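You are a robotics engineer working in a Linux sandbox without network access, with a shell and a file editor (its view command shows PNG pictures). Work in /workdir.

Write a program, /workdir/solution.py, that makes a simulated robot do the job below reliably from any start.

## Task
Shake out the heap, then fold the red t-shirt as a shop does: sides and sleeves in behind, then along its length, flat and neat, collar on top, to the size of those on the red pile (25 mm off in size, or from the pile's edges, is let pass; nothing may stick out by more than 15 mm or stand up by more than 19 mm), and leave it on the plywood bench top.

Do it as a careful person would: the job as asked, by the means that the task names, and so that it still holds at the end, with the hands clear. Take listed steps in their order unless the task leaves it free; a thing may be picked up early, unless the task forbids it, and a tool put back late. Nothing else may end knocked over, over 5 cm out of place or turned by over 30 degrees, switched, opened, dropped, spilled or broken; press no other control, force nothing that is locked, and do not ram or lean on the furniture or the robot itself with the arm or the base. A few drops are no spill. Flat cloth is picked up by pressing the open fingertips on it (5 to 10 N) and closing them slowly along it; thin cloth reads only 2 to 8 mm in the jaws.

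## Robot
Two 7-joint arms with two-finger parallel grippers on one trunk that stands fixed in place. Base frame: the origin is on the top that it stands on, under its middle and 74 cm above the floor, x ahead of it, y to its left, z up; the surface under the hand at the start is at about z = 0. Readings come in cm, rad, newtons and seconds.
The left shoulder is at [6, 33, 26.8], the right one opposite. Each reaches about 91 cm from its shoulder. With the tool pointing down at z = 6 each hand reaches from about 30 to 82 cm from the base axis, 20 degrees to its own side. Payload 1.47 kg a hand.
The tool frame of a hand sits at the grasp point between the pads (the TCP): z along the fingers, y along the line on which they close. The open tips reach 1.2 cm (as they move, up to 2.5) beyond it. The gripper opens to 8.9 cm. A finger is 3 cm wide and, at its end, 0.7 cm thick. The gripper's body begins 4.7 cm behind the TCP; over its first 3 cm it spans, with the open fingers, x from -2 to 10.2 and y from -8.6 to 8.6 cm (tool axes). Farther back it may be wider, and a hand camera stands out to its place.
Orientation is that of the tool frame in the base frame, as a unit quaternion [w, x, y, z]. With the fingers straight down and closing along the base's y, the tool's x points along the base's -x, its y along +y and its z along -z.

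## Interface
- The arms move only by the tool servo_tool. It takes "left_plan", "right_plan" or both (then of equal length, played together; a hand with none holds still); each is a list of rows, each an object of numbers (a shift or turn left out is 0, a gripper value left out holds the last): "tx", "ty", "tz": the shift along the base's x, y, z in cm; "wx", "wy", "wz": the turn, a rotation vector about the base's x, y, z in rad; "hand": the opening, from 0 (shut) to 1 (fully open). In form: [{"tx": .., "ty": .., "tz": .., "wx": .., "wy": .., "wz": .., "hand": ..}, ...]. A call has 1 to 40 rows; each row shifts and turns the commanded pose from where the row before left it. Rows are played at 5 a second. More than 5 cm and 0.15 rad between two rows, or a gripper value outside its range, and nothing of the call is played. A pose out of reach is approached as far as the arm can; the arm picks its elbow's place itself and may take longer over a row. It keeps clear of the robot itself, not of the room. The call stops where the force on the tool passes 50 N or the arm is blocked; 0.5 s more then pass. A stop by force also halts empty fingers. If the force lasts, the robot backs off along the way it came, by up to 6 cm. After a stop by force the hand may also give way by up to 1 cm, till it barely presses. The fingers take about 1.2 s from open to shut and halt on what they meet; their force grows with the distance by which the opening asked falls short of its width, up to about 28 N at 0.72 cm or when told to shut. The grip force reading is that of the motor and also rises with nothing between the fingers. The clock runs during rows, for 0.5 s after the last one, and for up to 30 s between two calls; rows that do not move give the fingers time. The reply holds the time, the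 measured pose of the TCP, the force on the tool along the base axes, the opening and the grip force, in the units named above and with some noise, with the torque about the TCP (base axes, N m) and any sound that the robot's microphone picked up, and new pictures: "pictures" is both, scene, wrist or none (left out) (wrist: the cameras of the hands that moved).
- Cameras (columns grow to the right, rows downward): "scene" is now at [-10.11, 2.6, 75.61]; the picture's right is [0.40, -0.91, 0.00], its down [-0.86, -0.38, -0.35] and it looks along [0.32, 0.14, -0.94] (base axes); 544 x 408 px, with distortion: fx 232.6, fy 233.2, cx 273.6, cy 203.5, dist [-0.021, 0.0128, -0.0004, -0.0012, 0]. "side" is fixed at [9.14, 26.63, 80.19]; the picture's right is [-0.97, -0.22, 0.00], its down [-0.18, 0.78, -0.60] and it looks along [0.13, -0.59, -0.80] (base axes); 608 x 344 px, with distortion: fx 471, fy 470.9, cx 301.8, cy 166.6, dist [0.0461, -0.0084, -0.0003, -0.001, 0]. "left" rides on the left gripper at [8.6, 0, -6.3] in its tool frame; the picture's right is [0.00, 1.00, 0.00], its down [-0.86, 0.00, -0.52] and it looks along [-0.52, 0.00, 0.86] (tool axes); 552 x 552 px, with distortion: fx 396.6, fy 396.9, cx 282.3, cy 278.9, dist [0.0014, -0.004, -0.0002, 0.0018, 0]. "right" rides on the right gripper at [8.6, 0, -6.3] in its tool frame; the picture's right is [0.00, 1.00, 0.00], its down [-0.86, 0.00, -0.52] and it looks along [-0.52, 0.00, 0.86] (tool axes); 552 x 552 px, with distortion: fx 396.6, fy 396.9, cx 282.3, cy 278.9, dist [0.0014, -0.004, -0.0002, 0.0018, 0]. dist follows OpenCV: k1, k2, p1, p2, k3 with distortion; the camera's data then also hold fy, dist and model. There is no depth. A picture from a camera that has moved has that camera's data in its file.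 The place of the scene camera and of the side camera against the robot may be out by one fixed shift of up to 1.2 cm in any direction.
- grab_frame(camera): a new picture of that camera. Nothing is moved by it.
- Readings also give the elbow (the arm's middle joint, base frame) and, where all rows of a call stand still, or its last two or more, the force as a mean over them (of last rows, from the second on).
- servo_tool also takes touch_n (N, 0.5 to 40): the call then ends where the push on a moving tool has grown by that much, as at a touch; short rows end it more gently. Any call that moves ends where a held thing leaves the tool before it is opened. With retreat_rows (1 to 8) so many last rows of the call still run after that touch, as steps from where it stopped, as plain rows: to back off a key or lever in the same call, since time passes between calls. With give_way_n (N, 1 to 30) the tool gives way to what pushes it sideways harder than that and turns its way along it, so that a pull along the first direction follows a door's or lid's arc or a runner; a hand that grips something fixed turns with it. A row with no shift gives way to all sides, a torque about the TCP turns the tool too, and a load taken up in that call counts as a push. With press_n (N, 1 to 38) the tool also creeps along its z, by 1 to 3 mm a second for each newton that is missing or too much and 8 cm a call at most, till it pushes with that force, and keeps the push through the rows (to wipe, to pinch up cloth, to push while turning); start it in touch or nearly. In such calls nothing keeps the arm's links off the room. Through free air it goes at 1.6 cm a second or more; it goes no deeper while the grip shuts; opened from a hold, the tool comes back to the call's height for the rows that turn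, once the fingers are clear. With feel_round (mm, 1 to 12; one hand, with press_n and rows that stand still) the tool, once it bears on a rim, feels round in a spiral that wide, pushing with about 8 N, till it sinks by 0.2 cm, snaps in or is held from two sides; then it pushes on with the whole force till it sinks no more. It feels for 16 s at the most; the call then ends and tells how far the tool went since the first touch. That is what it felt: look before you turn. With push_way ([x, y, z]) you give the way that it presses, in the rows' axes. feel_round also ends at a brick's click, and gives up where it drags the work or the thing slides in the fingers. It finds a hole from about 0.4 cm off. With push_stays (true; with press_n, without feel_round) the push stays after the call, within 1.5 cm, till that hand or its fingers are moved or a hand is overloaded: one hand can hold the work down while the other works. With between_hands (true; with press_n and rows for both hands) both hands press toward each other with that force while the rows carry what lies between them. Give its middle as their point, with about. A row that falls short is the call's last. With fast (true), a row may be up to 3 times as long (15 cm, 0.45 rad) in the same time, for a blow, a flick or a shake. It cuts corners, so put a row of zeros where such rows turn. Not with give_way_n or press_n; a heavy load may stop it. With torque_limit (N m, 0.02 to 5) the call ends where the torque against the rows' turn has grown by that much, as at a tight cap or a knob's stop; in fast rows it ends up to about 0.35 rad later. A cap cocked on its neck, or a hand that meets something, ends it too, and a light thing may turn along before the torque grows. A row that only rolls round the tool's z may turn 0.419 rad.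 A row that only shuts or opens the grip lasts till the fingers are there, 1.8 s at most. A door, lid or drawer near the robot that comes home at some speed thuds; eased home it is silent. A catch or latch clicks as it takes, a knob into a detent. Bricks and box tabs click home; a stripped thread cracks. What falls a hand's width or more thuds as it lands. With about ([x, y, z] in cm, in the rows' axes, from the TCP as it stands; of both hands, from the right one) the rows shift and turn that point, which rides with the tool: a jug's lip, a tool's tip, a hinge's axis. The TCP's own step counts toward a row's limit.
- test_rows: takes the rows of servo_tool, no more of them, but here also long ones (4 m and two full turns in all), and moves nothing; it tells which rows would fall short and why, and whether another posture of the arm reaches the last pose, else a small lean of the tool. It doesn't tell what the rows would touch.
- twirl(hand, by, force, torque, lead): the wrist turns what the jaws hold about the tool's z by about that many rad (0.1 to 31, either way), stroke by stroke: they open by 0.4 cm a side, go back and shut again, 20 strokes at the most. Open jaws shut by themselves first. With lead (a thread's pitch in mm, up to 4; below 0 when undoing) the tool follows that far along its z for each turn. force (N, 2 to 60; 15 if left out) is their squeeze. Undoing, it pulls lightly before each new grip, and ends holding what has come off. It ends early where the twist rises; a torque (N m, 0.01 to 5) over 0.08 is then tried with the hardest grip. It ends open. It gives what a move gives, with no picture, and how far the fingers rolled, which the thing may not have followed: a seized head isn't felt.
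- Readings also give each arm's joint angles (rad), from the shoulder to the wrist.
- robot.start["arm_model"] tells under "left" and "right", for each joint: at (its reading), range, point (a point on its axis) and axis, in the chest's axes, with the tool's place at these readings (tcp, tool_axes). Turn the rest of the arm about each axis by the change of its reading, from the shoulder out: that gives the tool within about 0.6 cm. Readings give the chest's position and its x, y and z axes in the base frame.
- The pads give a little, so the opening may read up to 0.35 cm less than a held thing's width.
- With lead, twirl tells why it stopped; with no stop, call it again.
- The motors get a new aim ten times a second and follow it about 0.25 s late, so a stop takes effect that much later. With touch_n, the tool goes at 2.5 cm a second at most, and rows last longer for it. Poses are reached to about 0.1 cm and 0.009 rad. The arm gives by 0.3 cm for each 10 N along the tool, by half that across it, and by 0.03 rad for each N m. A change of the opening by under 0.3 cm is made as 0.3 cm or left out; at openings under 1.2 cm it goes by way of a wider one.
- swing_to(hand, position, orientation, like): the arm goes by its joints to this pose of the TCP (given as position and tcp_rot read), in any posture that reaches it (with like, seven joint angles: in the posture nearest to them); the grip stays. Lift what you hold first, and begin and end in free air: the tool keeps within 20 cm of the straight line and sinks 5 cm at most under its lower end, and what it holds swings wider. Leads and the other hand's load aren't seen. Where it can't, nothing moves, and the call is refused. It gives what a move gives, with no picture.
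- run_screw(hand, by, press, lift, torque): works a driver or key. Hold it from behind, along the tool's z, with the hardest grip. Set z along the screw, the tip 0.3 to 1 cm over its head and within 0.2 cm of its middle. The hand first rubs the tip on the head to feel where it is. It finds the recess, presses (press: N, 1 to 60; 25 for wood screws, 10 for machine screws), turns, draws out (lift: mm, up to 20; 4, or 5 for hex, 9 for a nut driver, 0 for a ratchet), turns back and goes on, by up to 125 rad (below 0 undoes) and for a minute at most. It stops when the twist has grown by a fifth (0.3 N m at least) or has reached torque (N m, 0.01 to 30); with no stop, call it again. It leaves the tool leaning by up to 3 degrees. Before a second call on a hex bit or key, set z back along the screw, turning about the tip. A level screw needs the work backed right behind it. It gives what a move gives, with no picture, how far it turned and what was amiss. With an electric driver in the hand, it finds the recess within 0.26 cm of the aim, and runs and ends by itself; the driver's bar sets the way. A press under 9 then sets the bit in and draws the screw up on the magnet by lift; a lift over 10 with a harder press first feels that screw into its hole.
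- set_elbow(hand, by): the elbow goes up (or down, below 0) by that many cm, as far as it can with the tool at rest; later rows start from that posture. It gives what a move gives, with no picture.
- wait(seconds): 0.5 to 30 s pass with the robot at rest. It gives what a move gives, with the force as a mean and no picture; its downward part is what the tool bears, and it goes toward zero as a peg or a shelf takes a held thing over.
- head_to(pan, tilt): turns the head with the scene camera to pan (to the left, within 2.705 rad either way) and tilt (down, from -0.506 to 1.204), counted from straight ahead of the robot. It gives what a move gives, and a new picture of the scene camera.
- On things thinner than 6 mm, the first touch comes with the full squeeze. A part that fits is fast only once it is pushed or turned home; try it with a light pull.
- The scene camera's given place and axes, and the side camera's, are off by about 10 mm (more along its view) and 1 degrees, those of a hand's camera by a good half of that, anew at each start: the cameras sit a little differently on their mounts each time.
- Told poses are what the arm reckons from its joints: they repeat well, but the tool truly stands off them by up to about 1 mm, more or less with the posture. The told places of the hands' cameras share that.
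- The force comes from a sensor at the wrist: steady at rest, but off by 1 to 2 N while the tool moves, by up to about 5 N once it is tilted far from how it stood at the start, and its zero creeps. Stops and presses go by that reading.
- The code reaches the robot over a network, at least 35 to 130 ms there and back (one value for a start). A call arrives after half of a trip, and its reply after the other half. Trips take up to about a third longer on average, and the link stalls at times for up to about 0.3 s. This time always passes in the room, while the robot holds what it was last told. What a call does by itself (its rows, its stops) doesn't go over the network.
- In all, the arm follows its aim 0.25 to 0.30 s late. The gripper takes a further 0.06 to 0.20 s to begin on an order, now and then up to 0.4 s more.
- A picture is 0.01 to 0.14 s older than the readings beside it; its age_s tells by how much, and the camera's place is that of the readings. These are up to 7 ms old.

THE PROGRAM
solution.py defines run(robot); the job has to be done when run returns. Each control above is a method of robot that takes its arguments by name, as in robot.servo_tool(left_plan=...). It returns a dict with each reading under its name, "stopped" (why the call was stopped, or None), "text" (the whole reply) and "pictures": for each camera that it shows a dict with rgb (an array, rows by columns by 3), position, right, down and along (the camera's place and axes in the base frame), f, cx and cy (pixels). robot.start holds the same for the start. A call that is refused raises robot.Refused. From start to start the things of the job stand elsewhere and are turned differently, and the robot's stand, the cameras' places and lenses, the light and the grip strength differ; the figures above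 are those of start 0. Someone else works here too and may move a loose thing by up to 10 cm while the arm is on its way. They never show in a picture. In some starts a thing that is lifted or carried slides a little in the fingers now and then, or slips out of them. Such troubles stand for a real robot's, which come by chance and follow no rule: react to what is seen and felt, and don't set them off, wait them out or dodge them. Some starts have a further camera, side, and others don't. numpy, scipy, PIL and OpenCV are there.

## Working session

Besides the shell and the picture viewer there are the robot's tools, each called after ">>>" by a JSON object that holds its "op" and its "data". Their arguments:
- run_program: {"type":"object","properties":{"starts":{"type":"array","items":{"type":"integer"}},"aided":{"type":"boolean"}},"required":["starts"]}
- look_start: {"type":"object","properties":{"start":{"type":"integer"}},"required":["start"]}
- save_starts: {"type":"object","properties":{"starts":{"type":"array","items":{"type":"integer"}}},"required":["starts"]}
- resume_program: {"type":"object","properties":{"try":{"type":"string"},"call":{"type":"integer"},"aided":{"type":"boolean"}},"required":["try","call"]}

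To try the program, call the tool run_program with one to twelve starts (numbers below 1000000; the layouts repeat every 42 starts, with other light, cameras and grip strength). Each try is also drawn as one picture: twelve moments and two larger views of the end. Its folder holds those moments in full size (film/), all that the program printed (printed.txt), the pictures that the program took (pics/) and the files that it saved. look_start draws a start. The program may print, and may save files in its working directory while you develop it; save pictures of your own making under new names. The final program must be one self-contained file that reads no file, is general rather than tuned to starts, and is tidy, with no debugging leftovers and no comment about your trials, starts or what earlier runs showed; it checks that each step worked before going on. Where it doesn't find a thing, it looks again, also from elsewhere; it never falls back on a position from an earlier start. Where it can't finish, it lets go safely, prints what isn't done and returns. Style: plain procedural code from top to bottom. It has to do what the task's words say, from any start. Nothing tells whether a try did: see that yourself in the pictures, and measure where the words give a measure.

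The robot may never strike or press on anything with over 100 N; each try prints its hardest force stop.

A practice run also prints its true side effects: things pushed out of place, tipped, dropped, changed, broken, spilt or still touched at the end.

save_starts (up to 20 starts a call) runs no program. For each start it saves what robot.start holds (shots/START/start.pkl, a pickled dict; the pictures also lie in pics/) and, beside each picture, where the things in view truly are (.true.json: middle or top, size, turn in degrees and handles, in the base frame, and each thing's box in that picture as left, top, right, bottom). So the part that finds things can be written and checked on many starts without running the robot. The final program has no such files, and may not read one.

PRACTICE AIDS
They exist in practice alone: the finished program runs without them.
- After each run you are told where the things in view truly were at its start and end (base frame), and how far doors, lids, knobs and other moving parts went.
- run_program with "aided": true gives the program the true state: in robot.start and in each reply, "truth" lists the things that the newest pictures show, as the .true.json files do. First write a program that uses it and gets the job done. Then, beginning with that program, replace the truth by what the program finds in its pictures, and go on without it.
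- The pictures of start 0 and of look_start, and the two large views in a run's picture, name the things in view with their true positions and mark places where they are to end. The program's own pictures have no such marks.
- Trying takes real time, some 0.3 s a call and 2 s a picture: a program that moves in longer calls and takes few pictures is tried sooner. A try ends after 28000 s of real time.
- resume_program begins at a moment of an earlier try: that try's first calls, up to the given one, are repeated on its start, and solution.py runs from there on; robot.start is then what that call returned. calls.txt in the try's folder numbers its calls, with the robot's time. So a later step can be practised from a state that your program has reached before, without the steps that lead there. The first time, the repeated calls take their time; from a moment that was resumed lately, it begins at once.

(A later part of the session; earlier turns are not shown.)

>>> {"op": "run_program", "data": {"starts": [0,1,2,15,17,21,5,6,11,19,23,39], "aided": true}}

```text
start 0: the program ran to its end; ended at 196 s after 63 calls; force stops 0; side effects: stage tee is still touched; picture: runs/010_start0/film.png
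truly, at the start (base frame, cm): plywood bench top top [34.0, -22.0, 0.0], turned -90.0 degrees; red t-shirt middle [18.6, -5.4, 4.6], its own corners (two of the hem, then the upper outer ends) [[8.8, -1.1, 0.2], [12.0, -3.0, 0.2], [9.0, -9.3, 3.0], [9.1, -8.0, 0.4]], the middle of its top edge [24.5, -7.5, 7.9], 13% lying open; washing basket middle [46.3, 27.1, 4.3], turned 151.0 degrees
truly, at the end (base frame, cm): plywood bench top top [34.0, -22.0, 0.0], turned -90.0 degrees; red t-shirt middle [49.8, -3.1, 1.9], its own corners (two of the hem, then the upper outer ends) [[62.4, 29.6, 14.7], [30.5, 31.3, 7.2], [33.3, -24.0, 0.2], [55.4, -21.6, 0.9]], the middle of its top edge [53.9, -33.5, 0.7], 68% lying open

start 1: the program crashed; ended at 19 s after 8 calls; force stops 0; side effects: none; picture: runs/010_start1/film.png
truly, at the start (base frame, cm): plywood bench top top [34.0, -27.0, 0.0], turned -90.0 degrees; red t-shirt middle [18.7, -10.4, 4.6], its own corners (two of the hem, then the upper outer ends) [[8.8, -6.1, 0.2], [12.0, -8.0, 0.2], [9.0, -14.3, 3.0], [9.1, -13.0, 0.4]], the middle of its top edge [24.5, -12.5, 7.9], 13% lying open; folded red t-shirt middle [21.9, -69.8, 3.7], turned -84.0 degrees; folded red t-shirt middle [23.3, -68.7, 1.7], turned -87.0 degrees; shirt board middle [22.5, -69.4, 0.4], turned -85.0 degrees; washing basket middle [34.3, 27.9, 4.3], turned -176.0 degrees
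truly, at the end (base frame, cm): plywood bench top top [34.0, -27.0, 0.0], turned -90.0 degrees; red t-shirt middle [18.7, -10.4, 4.6], its own corners (two of the hem, then the upper outer ends) [[8.8, -6.1, 0.2], [12.0, -8.0, 0.2], [9.0, -14.3, 3.0], [9.1, -13.0, 0.4]], the middle of its top edge [24.5, -12.5, 7.9], 13% lying open; washing basket middle [34.3, 27.9, 4.3], turned -176.0 degrees; folded red t-shirt middle [21.9, -69.8, 3.7], turned -84.0 degrees
Traceback (most recent call last):
  File "solution.py", line 957, in run
    survey(robot)
    ~~~~~~^^^^^^^
  File "solution.py", line 582, in survey
    log('  pile', {k: np.round(v, 1).tolist() for k, v in ROOM['pile'].items() if k != 'corners'}, '\n  basket', {k: np.round(v, 2).tolist() for k, v in ROOM['basket'].items() if k != 'corners'}, '\n ', [(t['centre'], t['yaw']) for t in (truth('folded'), truth('washing')) if t])  # DEV
                                                                                                                                                         ^^^^^^^^^^^^^^^^^^^^
AttributeError: 'NoneType' object has no attribute 'items'

start 2: the program crashed; ended at 19 s after 8 calls; force stops 0; side effects: none; picture: runs/010_start2/film.png
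truly, at the start (base frame, cm): plywood bench top top [34.0, -27.0, 0.0], turned -90.0 degrees; red t-shirt middle [19.4, -11.6, 4.6], its own corners (two of the hem, then the upper outer ends) [[29.2, -15.9, 0.2], [26.0, -14.0, 0.2], [29.0, -7.7, 3.0], [28.9, -9.0, 0.4]], the middle of its top edge [13.5, -9.5, 7.9], 12% lying open; washing basket middle [33.4, 15.3, 4.3], turned 176.0 degrees; folded red t-shirt middle [16.5, -68.6, 3.7], turned -83.0 degrees; folded red t-shirt middle [18.0, -67.3, 1.7], turned -86.0 degrees; shirt board middle [17.2, -68.1, 0.4], turned -84.0 degrees
truly, at the end (base frame, cm): plywood bench top top [34.0, -27.0, 0.0], turned -90.0 degrees; red t-shirt middle [19.4, -11.6, 4.6], its own corners (two of the hem, then the upper outer ends) [[29.2, -15.9, 0.2], [26.0, -14.0, 0.2], [29.0, -7.7, 3.0], [28.9, -9.0, 0.4]], the middle of its top edge [13.5, -9.5, 7.9], 12% lying open; washing basket middle [33.4, 15.3, 4.3], turned 176.0 degrees; folded red t-shirt middle [16.5, -68.6, 3.7], turned -83.0 degrees
Traceback (most recent call last):
  File "solution.py", line 957, in run
    survey(robot)
    ~~~~~~^^^^^^^
  File "solution.py", line 582, in survey
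    log('  pile', {k: np.round(v, 1).tolist() for k, v in ROOM['pile'].items() if k != 'corners'}, '\n  basket', {k: np.round(v, 2).tolist() for k, v in ROOM['basket'].items() if k != 'corners'}, '\n ', [(t['centre'], t['yaw']) for t in (truth('folded'), truth('washing')) if t])  # DEV
                                                                                                                                                         ^^^^^^^^^^^^^^^^^^^^
AttributeError: 'NoneType' object has no attribute 'items'

start 15: the program ran to its end; ended at 173 s after 58 calls; force stops 0; side effects: stage tee is still touched; picture: runs/010_start15/film.png
truly, at the start (base frame, cm): plywood bench top top [34.0, -27.0, 0.0], turned -90.0 degrees; red t-shirt middle [19.6, -12.5, 4.1], its own corners (two of the hem, then the upper outer ends) [[29.1, -11.2, 0.9], [18.8, -14.7, 0.1], [28.2, -1.8, 0.8], [27.1, -18.9, 0.1]], the middle of its top edge [9.0, -9.1, 0.4], 12% lying open; washing basket middle [45.0, 17.1, 4.3], turned 175.0 degrees; folded red t-shirt middle [18.6, -59.4, 3.7], turned -102.0 degrees; folded red t-shirt middle [20.1, -59.1, 1.7], turned -104.0 degrees; shirt board middle [19.3, -59.2, 0.4], turned -103.0 degrees
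truly, at the end (base frame, cm): plywood bench top top [34.0, -27.0, 0.0], turned -90.0 degrees; red t-shirt middle [52.6, -1.0, 2.3], its own corners (two of the hem, then the upper outer ends) [[36.1, 20.6, 0.4], [29.0, -24.7, 0.6], [68.2, -30.7, 4.0], [62.7, 28.6, 14.6]], the middle of its top edge [51.9, -0.2, 0.7], 58% lying open

start 17: the program ran to its end; ended at 179 s after 74 calls; force stops 0; side effects: stage tee is still touched; picture: runs/010_start17/film.png
truly, at the start (base frame, cm): plywood bench top top [29.0, -27.0, 0.0], turned -90.0 degrees; red t-shirt middle [14.4, -11.6, 4.6], its own corners (two of the hem, then the upper outer ends) [[24.2, -15.9, 0.2], [21.0, -14.0, 0.2], [24.0, -7.7, 3.0], [23.9, -9.0, 0.4]], the middle of its top edge [8.6, -9.5, 7.9], 12% lying open; folded red t-shirt middle [12.8, -60.3, 3.7], turned -105.0 degrees; folded red t-shirt middle [14.2, -59.6, 1.7], turned -108.0 degrees; washing basket middle [36.0, 19.2, 4.3], turned 177.0 degrees; shirt board middle [13.5, -60.1, 0.4], turned -107.0 degrees
truly, at the end (base frame, cm): plywood bench top top [29.0, -27.0, 0.0], turned -90.0 degrees; red t-shirt middle [37.5, 2.5, 55.0], its own corners (two of the hem, then the upper outer ends) [[38.2, -5.4, 43.1], [36.6, 0.4, 20.1], [41.9, 2.3, 26.1], [37.3, 1.9, 90.6]], the middle of its top edge [34.7, 8.9, 57.3], 9% lying open

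start 21: the program ran to its end; ended at 180 s after 62 calls; force stops 0; side effects: stage tee is still touched; picture: runs/010_start21/film.png
truly, at the start (base frame, cm): plywood bench top top [34.0, -27.0, 0.0], turned -90.0 degrees; red t-shirt middle [19.6, -12.5, 4.1], its own corners (two of the hem, then the upper outer ends) [[29.1, -11.2, 0.9], [18.8, -14.7, 0.1], [28.2, -1.8, 0.8], [27.2, -18.9, 0.1]], the middle of its top edge [9.0, -9.1, 0.4], 12% lying open; washing basket middle [48.5, 15.9, 4.3], turned -169.0 degrees; folded red t-shirt middle [16.2, -67.5, 3.7], turned -85.0 degrees; folded red t-shirt middle [17.7, -66.6, 1.7], turned -88.0 degrees; shirt board middle [16.8, -67.1, 0.4], turned -87.0 degrees
truly, at the end (base frame, cm): plywood bench top top [34.0, -27.0, 0.0], turned -90.0 degrees; red t-shirt middle [37.6, -10.2, 54.8], its own corners (two of the hem, then the upper outer ends) [[37.3, -1.1, 84.9], [33.2, -4.2, 45.8], [39.0, -16.6, 21.1], [37.2, -6.6, 48.5]], the middle of its top edge [35.3, -6.7, 33.1], 7% lying open

start 5: the program crashed; ended at 30 s after 14 calls; force stops 0; side effects: none; picture: runs/010_start5/film.png
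truly, at the start (base frame, cm): plywood bench top top [21.0, -8.0, 0.0], turned 90.0 degrees; red t-shirt middle [36.3, -24.6, 4.6], its own corners (two of the hem, then the upper outer ends) [[46.2, -28.9, 0.2], [43.0, -27.0, 0.2], [46.0, -20.7, 3.0], [45.9, -22.1, 0.4]], the middle of its top edge [30.5, -22.5, 7.9], 13% lying open; washing basket middle [26.8, -55.6, 4.3], turned 20.0 degrees
truly, at the end (base frame, cm): plywood bench top top [21.0, -8.0, 0.0], turned 90.0 degrees; red t-shirt middle [36.3, -24.6, 4.6], its own corners (two of the hem, then the upper outer ends) [[46.2, -28.9, 0.2], [43.0, -27.0, 0.2], [46.0, -20.7, 3.0], [45.9, -22.1, 0.4]], the middle of its top edge [30.5, -22.5, 7.9], 13% lying open; washing basket middle [39.0, -54.3, 4.3], turned 19.0 degrees
Traceback (most recent call last):
  File "solution.py", line 960, in run
    parked = carry_basket(robot, basket['middle'], basket['axis'], at_height(pile['middle'], pile['top'] + 1.0))
  File "solution.py", line 657, in carry_basket
    move(robot, *[{hand: (p, R), "step": 8.0} for p in places[1:-1]], {hand: (places[-1], R), "step": 3.0})
    ~~~~^^^^^^^^^^^^^^^^^^^^^^^^^^^^^^^^^^^^^^^^^^^^^^^^^^^^^^^^^^^^^^^^^^^^^^^^^^^^^^^^^^^^^^^^^^^^^^^^^^^
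  File "solution.py", line 355, in move
    raise Mishap("a move " + NOW["stopped"].split(";")[0])
<run_path>.Mishap: a move stopped in row 7 (right hand): the held thing left the tool

start 6: the program ran to its end; ended at 194 s after 65 calls; force stops 0; side effects: stage tee is still touched; picture: runs/010_start6/film.png
truly, at the start (base frame, cm): plywood bench top top [21.0, -8.0, 0.0], turned 90.0 degrees; red t-shirt middle [36.3, -24.6, 4.6], its own corners (two of the hem, then the upper outer ends) [[46.2, -28.9, 0.2], [43.0, -27.0, 0.2], [46.0, -20.7, 3.0], [45.9, -22.1, 0.4]], the middle of its top edge [30.5, -22.5, 7.9], 13% lying open; washing basket middle [28.5, -57.2, 4.3], turned 29.0 degrees; folded red t-shirt middle [37.3, 22.5, 3.7], turned 94.0 degrees; folded red t-shirt middle [35.8, 21.6, 1.7], turned 92.0 degrees; shirt board middle [36.7, 22.1, 0.4], turned 93.0 degrees
truly, at the end (base frame, cm): plywood bench top top [21.0, -8.0, 0.0], turned 90.0 degrees; red t-shirt middle [53.7, -39.6, -1.6], its own corners (two of the hem, then the upper outer ends) [[39.5, -41.5, 1.5], [64.5, -76.1, 10.0], [25.4, -50.5, 0.2], [61.6, -8.3, -17.5]], the middle of its top edge [42.9, -17.2, 0.2], 49% lying open

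start 11: the program ran to its end; ended at 182 s after 62 calls; force stops 0; side effects: stage tee is still touched; picture: runs/010_start11/film.png
truly, at the start (base frame, cm): plywood bench top top [21.0, 22.0, 0.0], turned 90.0 degrees; red t-shirt middle [36.4, 5.4, 4.6], its own corners (two of the hem, then the upper outer ends) [[46.2, 1.1, 0.2], [43.0, 3.0, 0.2], [46.0, 9.3, 3.0], [45.9, 7.9, 0.4]], the middle of its top edge [30.5, 7.5, 7.9], 13% lying open; folded red t-shirt middle [32.1, 62.0, 3.7], turned 89.0 degrees; washing basket middle [30.0, -20.6, 4.3], turned 12.0 degrees; folded red t-shirt middle [30.4, 61.7, 1.7], turned 87.0 degrees; shirt board middle [31.5, 61.6, 0.4], turned 88.0 degrees
truly, at the end (base frame, cm): plywood bench top top [21.0, 22.0, 0.0], turned 90.0 degrees; red t-shirt middle [36.7, 6.5, 57.8], its own corners (two of the hem, then the upper outer ends) [[36.6, 3.5, 17.5], [34.1, 14.9, 32.5], [31.4, 12.3, 76.6], [43.6, 8.9, 46.7]], the middle of its top edge [39.5, 8.2, 85.0], 6% lying open

start 19: the program crashed; ended at 19 s after 8 calls; force stops 0; side effects: none; picture: runs/010_start19/film.png
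truly, at the start (base frame, cm): plywood bench top top [21.0, 22.0, 0.0], turned 90.0 degrees; red t-shirt middle [35.4, 7.5, 4.1], its own corners (two of the hem, then the upper outer ends) [[25.9, 6.2, 0.9], [36.2, 9.7, 0.1], [26.8, -3.2, 0.8], [27.9, 13.9, 0.1]], the middle of its top edge [46.0, 4.0, 0.4], 12% lying open; folded red t-shirt middle [31.8, 62.8, 3.7], turned 75.0 degrees; folded red t-shirt middle [30.4, 62.2, 1.7], turned 72.0 degrees; shirt board middle [31.1, 62.6, 0.4], turned 73.0 degrees; washing basket middle [30.4, -28.5, 4.3], turned 20.0 degrees
truly, at the end (base frame, cm): plywood bench top top [21.0, 22.0, 0.0], turned 90.0 degrees; red t-shirt middle [35.4, 7.5, 4.1], its own corners (two of the hem, then the upper outer ends) [[25.9, 6.2, 0.9], [36.2, 9.7, 0.1], [26.8, -3.2, 0.8], [27.9, 13.9, 0.1]], the middle of its top edge [46.0, 4.0, 0.4], 12% lying open; washing basket middle [30.4, -28.5, 4.3], turned 20.0 degrees; folded red t-shirt middle [31.8, 62.8, 3.7], turned 75.0 degrees
Traceback (most recent call last):
  File "solution.py", line 957, in run
    survey(robot)
    ~~~~~~^^^^^^^
  File "solution.py", line 582, in survey
    log('  pile', {k: np.round(v, 1).tolist() for k, v in ROOM['pile'].items() if k != 'corners'}, '\n  basket', {k: np.round(v, 2).tolist() for k, v in ROOM['basket'].items() if k != 'corners'}, '\n ', [(t['centre'], t['yaw']) for t in (truth('folded'), truth('washing')) if t])  # DEV
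                                                                                                                                                         ^^^^^^^^^^^^^^^^^^^^
AttributeError: 'NoneType' object has no attribute 'items'

start 23: the program ran to its end; ended at 178 s after 80 calls; force stops 0; side effects: stage tee is still touched; picture: runs/010_start23/film.png
truly, at the start (base frame, cm): plywood bench top top [21.0, -18.0, 0.0], turned 90.0 degrees; red t-shirt middle [35.4, -32.5, 4.1], its own corners (two of the hem, then the upper outer ends) [[25.9, -33.8, 0.9], [36.2, -30.3, 0.1], [26.7, -43.2, 0.8], [27.9, -26.1, 0.1]], the middle of its top edge [46.0, -36.0, 0.4], 12% lying open; washing basket middle [27.4, -63.3, 4.3], turned -25.0 degrees; folded red t-shirt middle [36.7, 21.9, 3.7], turned 106.0 degrees; folded red t-shirt middle [35.6, 21.0, 1.7], turned 103.0 degrees; shirt board middle [36.2, 21.4, 0.4], turned 105.0 degrees
truly, at the end (base frame, cm): plywood bench top top [21.0, -18.0, 0.0], turned 90.0 degrees; red t-shirt middle [37.2, -18.3, 53.5], its own corners (two of the hem, then the upper outer ends) [[31.1, -20.3, 18.3], [39.8, -20.6, 41.3], [35.3, -18.2, 93.5], [38.4, -23.8, 27.3]], the middle of its top edge [30.9, -16.9, 61.3], 7% lying open; washing basket middle [37.9, 20.9, 8.9], turned -25.0 degrees; folded red t-shirt middle [35.6, 21.0, 1.7], turned 103.0 degrees; folded red t-shirt middle [36.7, 21.9, 3.7], turned 106.0 degrees; shirt board middle [36.2, 21.4, 0.4], turned 105.0 degrees

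start 39: the program ran to its end; ended at 179 s after 61 calls; force stops 0; side effects: stage tee is still touched; picture: runs/010_start39/film.png
truly, at the start (base frame, cm): plywood bench top top [21.0, -8.0, 0.0], turned 90.0 degrees; red t-shirt middle [35.4, -22.5, 4.1], its own corners (two of the hem, then the upper outer ends) [[25.9, -23.8, 0.9], [36.2, -20.3, 0.1], [26.8, -33.2, 0.8], [27.9, -16.1, 0.1]], the middle of its top edge [46.0, -25.9, 0.4], 12% lying open; washing basket middle [26.0, -59.7, 4.3], turned 10.0 degrees; folded red t-shirt middle [37.6, 31.5, 3.7], turned 88.0 degrees; folded red t-shirt middle [35.9, 31.5, 1.7], turned 86.0 degrees
truly, at the end (base frame, cm): plywood bench top top [21.0, -8.0, 0.0], turned 90.0 degrees; red t-shirt middle [38.2, -12.0, 52.5], its own corners (two of the hem, then the upper outer ends) [[40.4, -14.9, 14.9], [40.9, -13.4, 38.9], [34.7, -11.2, 90.6], [34.2, -11.9, 25.2]], the middle of its top edge [41.5, -6.5, 58.4], 7% lying open
```

```bash
cd /workdir; for s in 0 15 17; do echo "=== $s"; grep -E 'STATE|MISHAP|REFUSED|span|length|grip|corner|tip|flap|strip|var|jaws|WARN' runs/010_start$s/log.txt | cut -c1-190; done
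```

```text
=== 0
{'jaws': 1, 'lean': 0.6, 'inset': 5.0, 'peak': 12.0}
  pile {'middle': [19.6, -64.7, 0.0], 'axis': [1.0, 0.1, 0.0], 'length': 35.4, 'width': 28.3, 'top': 4.2} 
  basket {'middle': [46.38, 27.39, 0.0], 'axis': [0.87, -0.49, 0.0], 'length': 30.1, 'width': 22.96, 'top': 9.6} 
STATE 47.1 [] any
STATE 57.9 ['right'] any
  tip by scene [36.2 -6.3 24.7]
  tip [34.  -5.6 30.7] [3.3, 2.3, 0.0]
  tip [31.3 -8.5 32.1] [4.7, 4.6, 0.2, 0.3]
  span 58.121588359233606
STATE 74.5 ['left', 'right'] any
  grip left corner 1 [36.5  1.7 55.  66.1]
STATE 79.8 ['left'] any
  tip by scene [34.8  6.  11.1]
  tip [34.2  5.8 14.4] [4.4, 4.6, 0.0]
  tip [32.9  7.4 15. ] [6.4, 2.6, 0.1, 0.1]
MISHAP the lowest end was missed
STATE 96.1 ['left'] any
  tip by scene [34.2  7.1 13. ]
  tip [33.2  6.5 15.1] [5.5, 5.8, 0.0]
  tip [32.2  7.7 15.2] [7.0, 4.4, 0.2, 0.2]
MISHAP the lowest end was missed
STATE 112.4 ['left'] any
  tip by scene [34.9  6.  11. ]
  tip [32.3  4.4 14.3] [4.6, 5.2, 0.1]
  tip [29.9  6.8 15.1] [7.9, 2.8, 0.2, 0.3]
MISHAP the lowest end was missed
STATE 128.5 ['left'] any
  tip by scene [34.2  7.2 13.3]
  tip [32.   5.8 15. ] [5.7, 6.4, 0.1]
  tip [29.   8.9 15.6] [10.0, 3.4, 0.3, 0.4]
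  span 75.43026336067093
STATE 141.0 ['left', 'right'] ends
  length 76.26068710485941
  grip right corner 3 [60.4 74.  54.  14.9]
  grip left corner 1 [36.9  2.  52.8 74.1]
#53 [ 1900 cpu 6.9] 157.6 11rows look_down<take_near_corner   
  corner [41.9 11.6  0. ] [ 0.9 -0.4 -0. ]
#54 [ 1930 cpu 7.0] 159.9 8rows pinch<take_near_corner   
#55 [ 1968 cpu 7.0] 163.7 8rows pinch<take_near_corner   
STATE 163.7 ['left', 'right'] sleeves
  length 57.93882924104278
  grip right corner 3 [56.7 72.  53.  14.5]
  grip left corner 0 [ 2.2 41.4 72.7 52.9]
#60 [ 2234 cpu 8.0] 181.7 10rows look_down<take_near_corner   
  corner [29.5 32.1  0. ] [ 0.7 -0.7 -0. ]
#61 [ 2271 cpu 8.1] 185.8 13rows pinch<take_near_corner  WARN {'l clash': 13.5, 'r clash': 13.5} 
#62 [ 2348 cpu 8.2] 194.4 8rows pinch<take_near_corner   
MISHAP the fingers did not catch the cloth
=== 15
{'jaws': 1, 'lean': 0.6, 'inset': 2.5, 'peak': 6.0}
  pile {'middle': [18.8, -58.6, 0.0], 'axis': [1.0, -0.2, 0.0], 'length': 35.8, 'width': 28.3, 'top': 2.6} 
  basket {'middle': [45.08, 17.3, 0.0], 'axis': [1.0, -0.07, 0.0], 'length': 30.27, 'width': 23.0, 'top': 8.4} 
STATE 43.0 [] any
#23 [  214 cpu 2.3] 54.5 8rows pinch<pick_up  WARN {'r pole/3': 1.1} 
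STATE 54.5 ['right'] any
#24 [  422 cpu 2.9] 61.3 19rows catch_lowest  WARN {'r pole/3': 1.5} 
  tip by scene [35.8 -8.5 16.7]
  tip [34.5 -7.9 18.8] [1.6, 1.4, 0.0]
  tip [ 31.7 -11.   19.6] [5.6, 2.5, 0.3, 0.4]
MISHAP the lowest end was missed
STATE 72.1 ['right'] any
  tip by scene [35.4 -9.6 17.8]
  tip [35.7 -9.8 19. ] [2.4, 2.3, 0.0]
  tip [ 33.  -13.2  19.7] [6.5, 1.9, 0.4, 0.4]
  span 71.01913020889046
STATE 86.9 ['left', 'right'] ends
  length 74.65088538962878
  grip right corner 2 [72.9 49.4  2.6 63. ]
  grip left corner 0 [ 0.9 42.1 72.9 53.6]
#37 [ 1284 cpu 4.9] 103.0 11rows look_down<take_near_corner   
  corner [21.5  7.4  0. ] [ 0.9 -0.5 -0. ]
#38 [ 1324 cpu 5.0] 105.6 8rows pinch<take_near_corner   
#39 [ 1461 cpu 5.1] 113.8 8rows pinch<take_near_corner   
MISHAP the fingers did not catch the cloth
STATE 114.9 ['right'] any
  tip by scene [36.1 -7.1 15.4]
  tip [36.8 -7.5 16.8] [0.8, 1.6, 0.0]
  tip [37.4 -6.5 16.7] [1.7, 1.8, 0.1, 0.2]
  span 73.5693530605968
STATE 126.4 ['left', 'right'] ends
  length 78.75102769005744
  grip right corner 2 [75.5 50.1  2.6 64.9]
  grip left corner 0 [ 1.4 44.7 77.4 55.5]
#49 [ 1937 cpu 6.8] 143.8 11rows look_down<take_near_corner   
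  corner [23.7 10.8  0. ] [ 0.7 -0.7 -0. ]
#50 [ 1962 cpu 6.9] 146.1 8rows pinch<take_near_corner   
#51 [ 2024 cpu 7.0] 150.3 8rows pinch<take_near_corner   
STATE 150.3 ['left', 'right'] sleeves
  length 59.1581012161807
  grip right corner 2 [72.9 49.8  2.4 56.5]
  grip left corner 3 [51.2 72.  55.7  1.5]
#56 [ 2282 cpu 8.0] 166.6 10rows look_down<take_near_corner   
  corner [29.5 22.6  0. ] [ 0.7 -0.7 -0. ]
#57 [ 2311 cpu 8.0] 169.6 12rows pinch<take_near_corner   
#58 [ 2346 cpu 8.1] 173.2 8rows pinch<take_near_corner   
=== 17
{'jaws': 1, 'lean': 0.0, 'inset': 5.0, 'peak': 12.0}
  pile {'middle': [12.7, -59.2, 0.0], 'axis': [1.0, -0.3, 0.0], 'length': 35.9, 'width': 28.5, 'top': 2.6} 
  basket {'middle': [36.47, 15.91, 0.0], 'axis': [1.0, -0.03, 0.0], 'length': 30.4, 'width': 17.27, 'top': 8.8} 
STATE 46.0 [] any
MISHAP the right arm has no room
#22 [  108 cpu 2.2] 53.0 1rows   WARN {'r walls': 3.4} 
STATE 53.0 [] any
MISHAP the right arm has no room
#25 [  118 cpu 2.7] 57.6 1rows   WARN {'r walls': 3.3} 
STATE 57.6 [] any
MISHAP the right arm has no room
#28 [  129 cpu 3.2] 62.2 1rows   WARN {'r walls': 3.3} 
STATE 62.2 [] any
MISHAP the right arm has no room
#31 [  140 cpu 3.6] 66.9 1rows   WARN {'r walls': 3.3} 
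STATE 66.9 [] any
MISHAP the right arm has no room
#34 [  150 cpu 4.1] 71.5 1rows   WARN {'r walls': 3.3} 
STATE 71.5 [] any
MISHAP the right arm has no room
#37 [  161 cpu 4.7] 76.2 1rows   WARN {'r walls': 3.3} 
STATE 76.2 [] any
MISHAP the right arm has no room
#40 [  172 cpu 5.2] 80.9 1rows   WARN {'r walls': 3.3} 
STATE 80.9 [] any
MISHAP the right arm has no room
#43 [  183 cpu 5.7] 85.5 1rows   WARN {'r walls': 3.3} 
STATE 85.5 [] any
STATE 97.5 ['right'] any
  tip by scene [36.1 -5.  24.5]
  tip [34.5 -4.6 28.9] [3.2, 2.4, 0.0]
  tip [31.1 -8.2 30.3] [4.9, 5.8, 0.4, 0.4]
  span 60.03304857092754
STATE 109.8 ['left', 'right'] ends
  length 63.12209784380506
  grip right corner 0 [ 9.4 44.6 60.9 32.6]
  grip left corner 2 [57.4 52.3  1.7 45.8]
STATE 118.0 ['left', 'right'] any
  grip left corner 2 [65.5 54.2  2.5 64.3]
STATE 121.0 ['left'] any
  tip by scene [34.4  7.4 14.9]
  tip [31.2  3.8 10.6] [4.9, 9.6, 0.2]
  tip [33.   2.3 10.4] [3.0, 10.8, 0.4, 0.3]
  span 79.97885003871717
STATE 131.5 ['left', 'right'] ends
  length 82.05341493862059
  grip right corner 0 [ 1.6 37.9 80.9 54.2]
  grip left corner 2 [80.7 54.1  2.1 71.6]
#65 [ 1397 cpu 9.4] 149.0 11rows look_down<take_near_corner   
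  corner [ 22.7 -31.7   0. ] [ 0.8  0.6 -0. ]
#66 [ 1428 cpu 9.5] 151.3 8rows pinch<take_near_corner   
#67 [ 1584 cpu 9.6] 159.4 8rows pinch<take_near_corner   
MISHAP the fingers did not catch the cloth
STATE 161.0 ['left', 'right'] any
  grip left corner 3 [49.1 66.  65.8  1.3]
STATE 167.7 ['left'] any
  tip by scene [35.9  3.6 23.2]
  tip [33.5  1.2 20.4] [2.9, 4.9, 0.1]
  tip [36.6 -1.9 20.2] [4.6, 6.8, 0.3, 0.2]
  span 70.16287421024734
```

View /workdir/runs/010_start0/film.png

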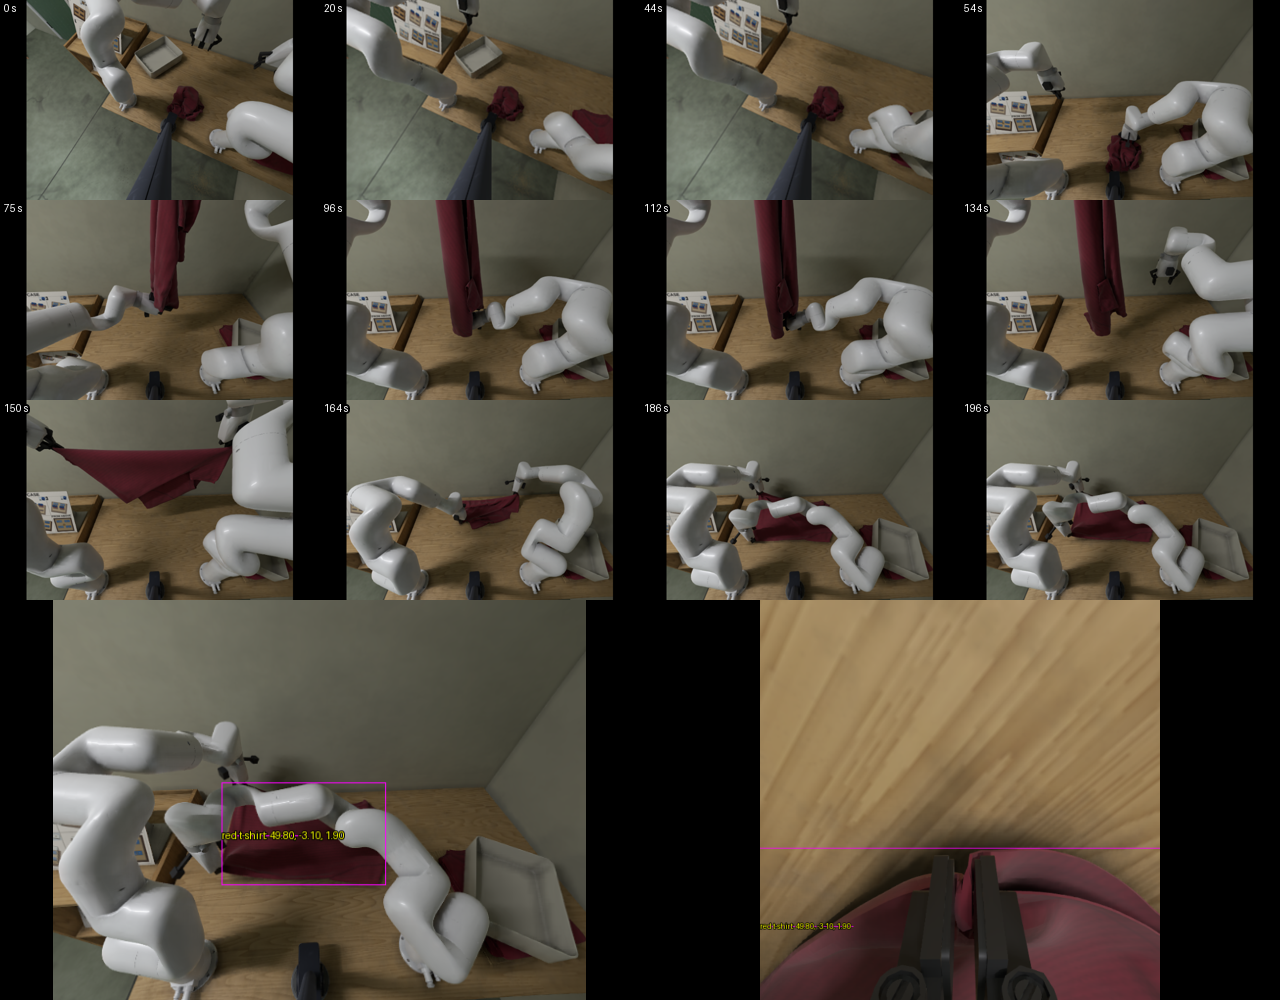

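```bash
cd /workdir; sed -n '/^#5[0-9] /,$p' runs/010_start0/log.txt | cut -c1-200 | head -70
```

```text
#50 [ 1752 cpu 6.3] 147.9 15rows shake stopped in row 8 (left hand): the force on the tool changed by as much as was asked; the commanded pose now lies on the row's line, as far along as the tool got 
    l [44.64, 39.64, 59.96] F [0.1, -4.0, -0.7] w 0.29/13.2 q [-0.2, 0.1, -0.5, 1.0, 0.8, 2.2, 0.0] el [12, 37, 56] off 1 tilt 39
    r [44.32, -37.33, 60.0] F [0.3, 3.6, -1.1] w 0.29/27.8 q [-1.1, -0.4, 0.7, 1.3, 0.1, 1.7, -0.6] el [5, -24, 55] off 10 tilt 26
    T [[41.9, 15.2, 29.8], [44.9, 37.4, 56.2], [42.5, 1.4, 21.2], [39.8, -35.1, 44.2]] neck [44.1, -29.7, 42.9] open 0.12 top 61.1 
#51 [ 1784 cpu 6.4] 150.1 5rows shake   
    l [44.68, 38.65, 59.93] F [0.0, -2.6, -0.7] w 0.29/13.2 q [-0.1, 0.0, -0.5, 1.0, 0.8, 2.2, 0.1] el [12, 36, 56] off 1 tilt 39
    r [44.3, -36.43, 60.04] F [0.2, 2.7, -1.4] w 0.29/27.6 q [-1.1, -0.4, 0.7, 1.3, 0.1, 1.7, -0.6] el [5, -24, 55] off 10 tilt 26
    T [[41.4, 15.5, 28.5], [44.8, 36.8, 56.1], [43.4, 0.9, 19.7], [40.1, -35.4, 43.9]] neck [44.3, -29.6, 42.4] open 0.12 top 61.1 
  length 76.26068710485941
  grip right corner 3 [60.4 74.  54.  14.9]
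  grip left corner 1 [36.9  2.  52.8 74.1]
#52 [ 1847 cpu 6.8] 154.1 14rows lay_across   
    l [63.89, 36.91, 12.37] F [0.2, -3.5, -1.0] w 0.29/14.0 q [0.1, 0.5, -0.2, 1.7, 0.1, 1.0, -1.2] el [24, 32, 50] off 2 tilt 1
    r [64.05, -36.99, 12.38] F [0.1, 3.8, -1.2] w 0.29/28.4 q [-0.7, 0.6, 0.7, 1.7, -0.4, 1.0, -0.8] el [24, -42, 49] off 8 tilt 0
    T [[41.1, 14.2, 0.2], [64.0, 37.5, 8.1], [38.4, 0.2, 0.2], [55.6, -36.5, 0.2]] neck [54.9, -30.5, 0.2] open 0.36 top 13.9 
#53 [ 1900 cpu 6.9] 157.6 11rows look_down<take_near_corner   
    l [38.06, 3.32, 47.91] F [0.1, -0.2, -0.7] w 3.48/0.0 q [0.5, -0.2, 0.3, 1.6, -0.1, 1.6, 0.8] el [5, 32, 57] off 2 tilt 14
    T [[42.7, 11.9, 0.2], [59.9, 28.5, 1.3], [38.1, -1.3, 0.2], [53.6, -40.2, 0.2]] neck [53.4, -34.0, 0.2] open 0.4 top 13.5 
  corner [41.9 11.6  0. ] [ 0.9 -0.4 -0. ]
#54 [ 1930 cpu 7.0] 159.9 8rows pinch<take_near_corner   
    l [44.6, 10.51, 3.34] F [-0.1, 0.2, -0.2] w 4.49/0.1 q [0.4, 0.3, 0.1, 2.3, -0.1, 0.5, 0.2] el [18, 27, 54] off 1 tilt 1
    T [[42.7, 11.9, 0.2], [59.9, 28.5, 1.3], [38.1, -1.3, 0.2], [53.6, -40.2, 0.2]] neck [53.4, -34.0, 0.2] open 0.4 top 13.5 
#55 [ 1968 cpu 7.0] 163.7 8rows pinch<take_near_corner   
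    l [44.84, 10.5, 2.81] F [0.28, 0.62, 6.09] w 0.36/25.5 q [0.4, 0.3, 0.1, 2.3, -0.1, 0.5, 0.2] el [18, 27, 53] off 1 tilt 0
    T [[42.6, 11.2, 0.1], [59.9, 28.5, 1.3], [38.1, -1.3, 0.2], [53.9, -40.2, 0.2]] neck [53.4, -34.0, 0.2] open 0.39 top 13.5 
STATE 163.7 ['left', 'right'] sleeves
#56 [ 2027 cpu 7.4] 167.2 9rows raise_level   
    l [43.85, 21.73, 61.56] F [0.1, -0.2, -1.0] w 0.36/25.2 q [0.3, -0.2, 0.2, 1.2, -0.3, 1.8, 0.1] el [4, 33, 56] off 1 tilt 26
    r [44.58, -22.94, 62.13] F [-0.7, 0.5, -1.3] w 0.29/27.6 q [-0.7, -0.1, 0.6, 1.1, 0.5, 1.9, -0.4] el [8, -31, 56] off 2 tilt 26
#57 [ 2075 cpu 7.4] 171.1 15rows shake stopped in row 15 (right hand): the force on the tool changed by as much as was asked; the commanded pose now lies on the row's line, as far along as the tool go
    l [43.82, 28.72, 61.56] F [0.1, -2.8, -0.9] w 0.36/25.8 q [0.2, -0.3, 0.0, 1.3, -0.2, 1.7, -0.1] el [2, 34, 56] off 0 tilt 26
    r [44.48, -29.85, 62.18] F [-0.6, 3.4, -1.3] w 0.29/28.2 q [-0.7, -0.1, 0.4, 1.0, 0.5, 2.0, -0.5] el [9, -33, 56] off 1 tilt 26
    T [[43.0, 29.6, 58.3], [47.1, 30.6, 18.3], [44.6, -21.2, 7.6], [40.2, -22.7, 48.1]] neck [40.5, -32.5, 43.7] open 0.1 top 62.6 
#58 [ 2115 cpu 7.5] 174.1 5rows shake   
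    l [43.73, 27.77, 61.68] F [0.1, -1.0, -1.0] w 0.36/25.6 q [0.2, -0.3, 0.0, 1.3, -0.2, 1.7, -0.1] el [2, 34, 56] off 1 tilt 26
    r [44.44, -28.88, 62.15] F [-0.4, 1.7, -1.0] w 0.29/28.4 q [-0.7, -0.1, 0.5, 1.0, 0.5, 2.0, -0.5] el [9, -32, 56] off 1 tilt 26
    T [[42.9, 28.7, 58.5], [47.8, 30.6, 18.3], [44.6, -22.5, 7.3], [40.2, -23.2, 47.2]] neck [41.2, -32.7, 43.6] open 0.11 top 62.6 
  length 57.93882924104278
  grip right corner 3 [56.7 72.  53.  14.5]
  grip left corner 0 [ 2.2 41.4 72.7 52.9]
#59 [ 2174 cpu 7.9] 177.5 12rows lay_across   
    l [63.64, 27.62, 17.44] F [-0.2, -0.8, 0.0] w 0.36/25.8 q [0.2, 0.3, -0.1, 1.8, -0.2, 0.9, -0.5] el [20, 30, 53] off 0 tilt 13
    r [63.92, -27.92, 17.48] F [-0.3, 1.1, -0.4] w 0.29/28.2 q [-0.5, 0.5, 0.8, 1.6, -0.4, 1.1, -0.7] el [24, -39, 50] off 8 tilt 0
    T [[62.4, 29.6, 14.8], [30.6, 31.7, 0.2], [32.6, -24.3, 0.2], [54.7, -24.1, 5.4]] neck [52.9, -33.6, 2.8] open 0.66 top 18.6 
#60 [ 2234 cpu 8.0] 181.7 10rows look_down<take_near_corner   
    r [38.22, -3.26, 47.95] F [0.0, 0.4, -0.4] w 3.48/0.1 q [-0.6, -0.5, 1.0, 1.5, 0.3, 1.6, 0.4] el [-1, -23, 54] off 12 tilt 13
    T [[62.5, 29.6, 14.7], [30.6, 31.7, 0.2], [33.2, -24.2, 0.2], [55.6, -21.8, 0.9]] neck [53.9, -33.5, 0.7] open 0.68 top 16.5 
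  corner [29.5 32.1  0. ] [ 0.7 -0.7 -0. ]
#61 [ 2271 cpu 8.1] 185.8 13rows pinch<take_near_corner  WARN {'l clash': 13.5, 'r clash': 13.5} 
    r [31.28, 30.08, 3.28] F [-0.1, 0.2, -0.3] w 4.49/0.1 q [0.7, 1.2, 0.9, 1.1, -0.9, 1.2, -0.7] el [25, -11, 35] off 10 tilt 0
    T [[62.4, 29.6, 14.7], [30.6, 31.7, 0.2], [33.2, -24.2, 0.2], [55.6, -21.8, 0.9]] neck [53.9, -33.5, 0.7] open 0.68 top 16.5 
#62 [ 2348 cpu 8.2] 194.4 8rows pinch<take_near_corner   
    r [31.4, 30.32, 2.69] F [0.72, 0.54, 6.39] w 0.77/3.6 q [0.7, 1.2, 0.9, 1.1, -0.9, 1.2, -0.7] el [25, -11, 35] off 10 tilt 0
    T [[62.4, 29.6, 14.7], [30.3, 31.6, 0.6], [33.2, -24.2, 0.2], [55.6, -21.8, 0.9]] neck [53.9, -33.5, 0.7] open 0.68 top 16.5 
MISHAP the fingers did not catch the cloth
#63 [ 2358 cpu 8.2] 195.5 2rows    
    r [31.25, 30.06, 9.76] F [0.0, -0.1, -0.8] w 0.72/3.4 q [0.7, 1.1, 0.9, 1.1, -0.8, 1.3, -0.7] el [24, -12, 37] off 9 tilt 0
    T [[62.4, 29.6, 14.7], [30.5, 31.2, 7.2], [33.3, -24.0, 0.2], [55.4, -21.6, 0.9]] neck [53.9, -33.5, 0.7] open 0.68 top 16.5 
```

```bash
cd /workdir; for s in 21 6 11 23 39; do echo "=== $s"; grep -E 'STATE|MISHAP|REFUSED|span|  length|grip|corner |flap|strip|WARN' runs/010_start$s/log.txt | cut -c1-120 | tr '\n' '|' | sed 's/STATE/\n/g; s/\([0-9]\.[0-9]\)[0-9]*/\1/g' ; echo; done
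```

```text
=== 21

 47.6 [] any|#23 [  369 cpu 2.5] 63.4 8rows pinch<pick_up  WARN {'r pole/3': 1.3} |
 63.4 ['right'] any|#24 [  553 cpu 3.1] 69.6 19rows catch_lowest  WARN {'r pole/3': 1.6} |MISHAP the lowest end was missed|
 76.9 ['right'] any|MISHAP the hanging shirt was not seen|
 86.6 ['right'] any|MISHAP the hanging shirt was not seen|
 94.6 ['right'] any|  span 72.0|
 105.1 ['left', 'right'] ends|  length 74.9|  grip right corner 2 [71.9 49.9  2.5 62.6]|  grip left corner 0 [ 1.6 41.1 73.8 54.7]|#45 [ 1523 cpu 5.7] 121.6 11rows look_down<take_near_corner   |  corner [24.4 -2.9  0. ] [ 0.9 -0.5 -0. ]|#46 [ 1559 cpu 5.8] 124.0 8rows pinch<take_near_corner   |#47 [ 1623 cpu 5.9] 128.1 8rows pinch<take_near_corner   |
 128.1 ['left', 'right'] sleeves|  length 59.2|  grip right corner 2 [74.9 53.5  2.6 56.6]|  grip left corner 3 [51.5 72.7 56.4  1.7]|#52 [ 1893 cpu 6.9] 145.0 10rows look_down<take_near_corner   |  corner [28.8 19.8  0. ] [ 0.6 -0.8 -0. ]|#53 [ 1942 cpu 7.0] 148.5 10rows pinch<take_near_corner   |#54 [ 2078 cpu 7.2] 156.7 8rows pinch<take_near_corner   |MISHAP the fingers did not catch the cloth|
 159.1 ['left', 'right'] any|  grip right corner 0 [10.2 44.9 66.6 42.9]|
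 165.0 ['right'] any|MISHAP the lowest end was missed|
=== 6

 46.7 [] any|
 58.2 ['right'] any|  span 55.8|
 70.4 ['left', 'right'] any|  grip left corner 2 [68.3 53.8  1.8 66.1]|
 75.4 ['left'] any|  span 78.8|
 86.1 ['left', 'right'] ends|  length 78.2|  grip right corner 0 [ 1.  43.7 77.7 54.3]|  grip left corner 2 [77.  50.2  1.8 67.4]|#38 [ 1290 cpu 5.1] 101.3 10rows look_down<take_near_corner   |  corner [ 22.2 -47.6   0. ] [ 0.9  0.4 -0. ]|#39 [ 1328 cpu 5.2] 104.2 11rows pinch<take_near_corner  WARN {'l clash': 6.4, 'r clash': 6.4} |#40 [ 1478 cpu 5.4] 116.9 8rows pinch<take_near_corner   |MISHAP the fingers did not catch the cloth|
 118.5 ['left', 'right'] any|#42 [ 1551 cpu 5.8] 122.3 13rows raise_level  WARN {'l clash': 2.0, 'r clash': 2.0} |  grip left corner 3 [54.7 65.2 66.2  2.7]|
 124.1 ['left'] any|MISHAP the lowest end was missed|
 138.7 ['left'] any|MISHAP the lowest end was missed|
 155.5 ['left'] any|  span 76.7|
 171.2 ['left', 'right'] ends|  length 79.0|  grip right corner 1 [46.5  1.  50.4 77.5]|  grip left corner 3 [52.7 77.6 68.6  1.9]|#62 [ 2284 cpu 8.4] 187.2 10rows look_down<take_near_corner   |  corner [ 25.2 -54.2   0. ] [ 0.8  0.6 -0. ]|#63 [ 2325 cpu 8.5] 191.3 12rows pinch<take_near_corner  WARN {'l clash': 2.1, 'r clash': 2.1} |#64 [ 2339 cpu 8.6] 193.4 8rows pinch<take_near_corner   |MISHAP the fingers did not catch the cloth|
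=== 11
#12 [   57 cpu 1.2] 30.2 12rows carry_basket  WARN {'l heap/12': 2.7} |#13 [   59 cpu 1.2] 32.0 1rows carry_basket  WARN {'l heap/12': 2.7} |#14 [   69 cpu 1.3] 36.7 20rows carry_basket  WARN {'l heap/12': 1.1} |
 46.9 [] any|MISHAP the fingers did not catch the cloth|
 58.8 [] any|
 71.2 ['left'] any|  span 66.5|
 86.5 ['left', 'right'] ends|#35 [  948 cpu 4.3] 96.0 5rows shake  WARN {'l short': 2.9} |  length 72.9|  grip left corner 2 [71.  56.7 16.5 44. ]|  grip right corner 0 [ 1.2 38.3 69.5 48.5]|#37 [ 1153 cpu 4.9] 104.1 11rows look_down<take_near_corner   |MISHAP the shirt was not seen|
 105.8 ['left'] any|  span 70.9|
 120.7 ['left', 'right'] ends|#45 [ 1512 cpu 6.0] 130.3 5rows shake  WARN {'l short': 4.7} |  length 75.4|  grip left corner 2 [73.5 59.  16.9 45.9]|  grip right corner 0 [ 1.  38.3 71.5 51. ]|#47 [ 1708 cpu 6.6] 137.6 11rows look_down<take_near_corner   |MISHAP the shirt was not seen|
 138.4 ['left'] any|  span 71.7|
 150.7 ['left', 'right'] ends|#55 [ 2008 cpu 7.8] 159.7 5rows shake  WARN {'l short': 2.6} |  length 73.7|  grip left corner 2 [71.  59.1 17.1 46. ]|  grip right corner 0 [ 1.9 41.3 70.7 49.7]|#57 [ 2153 cpu 8.3] 168.3 11rows look_down<take_near_corner   |MISHAP the shirt was not seen|
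 170.0 ['left'] any|  span 72.5|
=== 23

 43.7 [] any|
 58.5 ['right'] any|MISHAP the hanging shirt was not seen|
 68.2 ['right'] any|#27 [  656 cpu 3.2] 71.3 10rows catch_lowest  WARN {'l short': 34.5, 'l basket/3': 1.4} |MISHAP the hanging shirt was not seen|
 74.2 ['right'] any|#30 [  762 cpu 3.5] 77.3 10rows catch_lowest  WARN {'l short': 33.5} |MISHAP the hanging shirt was not seen|
 80.4 ['right'] any|MISHAP the hanging shirt was not seen|
 86.2 ['right'] any|MISHAP the hanging shirt was not seen|
 92.0 ['right'] any|MISHAP the hanging shirt was not seen|
 98.0 ['right'] any|MISHAP the hanging shirt was not seen|
 103.6 ['right'] any|#45 [ 1289 cpu 5.2] 106.7 10rows catch_lowest  WARN {'l short': 33.2} |#46 [ 1321 cpu 5.3] 109.0 9rows catch_lowest  WARN {'l short': 15.4} |#47 [ 1333 cpu 5.4] 109.8 8rows catch_lowest  WARN {'l walls': 1.4, 'l short': 44.1, 'l pile/3': 4.0, 'l basket/3': 7.5}|MISHAP the left arm has no room|#48 [ 1346 cpu 5.4] 110.6 1rows   WARN {'l walls': 6.3, 'l short': 39.6, 'l pile/3': 7.2, 'l basket/3': 7.5} |
 110.6 ['right'] any|#49 [ 1386 cpu 5.6] 113.6 10rows catch_lowest  WARN {'l short': 25.0} |MISHAP the hanging shirt was not seen|
 116.6 ['right'] any|#52 [ 1464 cpu 5.9] 119.4 10rows catch_lowest  WARN {'l short': 2.5} |MISHAP the hanging shirt was not seen|
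 122.5 ['right'] any|#55 [ 1547 cpu 6.2] 125.5 10rows catch_lowest  WARN {'l short': 33.1} |MISHAP the hanging shirt was not seen|
 129.8 ['right'] any|#58 [ 1644 cpu 6.5] 132.8 10rows catch_lowest  WARN {'l short': 33.4} |#59 [ 1679 cpu 6.6] 135.3 9rows catch_lowest  WARN {'l short': 15.4} |MISHAP the lowest end was missed|
 140.8 ['right'] any|#64 [ 1833 cpu 7.1] 147.5 6rows catch_lowest  WARN {'l short': 11.4} |MISHAP the hanging shirt was not seen|
 148.3 ['right'] any|MISHAP the hanging shirt was not seen|
 154.2 ['right'] any|MISHAP the hanging shirt was not seen|
 160.1 ['right'] any|#72 [ 2020 cpu 8.0] 163.2 10rows catch_lowest  WARN {'l short': 32.6} |MISHAP the hanging shirt was not seen|
 166.2 ['right'] any|MISHAP the hanging shirt was not seen|
 172.1 ['right'] any|MISHAP the hanging shirt was not seen|
=== 39

 44.4 [] any|
 61.3 ['right'] any|  span 69.5|
 76.5 ['left', 'right'] ends|  length 72.6|  grip right corner 2 [70.8 49.3  1.9 61.2]|  grip left corner 0 [ 0.9 43.2 69.6 51.2]|#32 [ 1083 cpu 4.2] 92.8 10rows look_down<take_near_corner   |MISHAP the shirt was not seen|
 93.7 ['right'] any|MISHAP the hanging shirt was not seen|
 105.1 ['right'] any|  span 74.2|
 118.5 ['left', 'right'] ends|  length 75.4|  grip right corner 2 [73.3 50.4  1.8 63.8]|  grip left corner 0 [ 1.3 40.5 72.5 51.9]|#46 [ 1693 cpu 6.4] 133.5 10rows look_down<take_near_corner   |MISHAP the shirt was not seen|
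 134.4 ['right'] any|MISHAP the lowest end was missed|
 147.3 ['right'] any|MISHAP the lowest end was missed|
 163.0 ['right'] any|  span 74.9|
```

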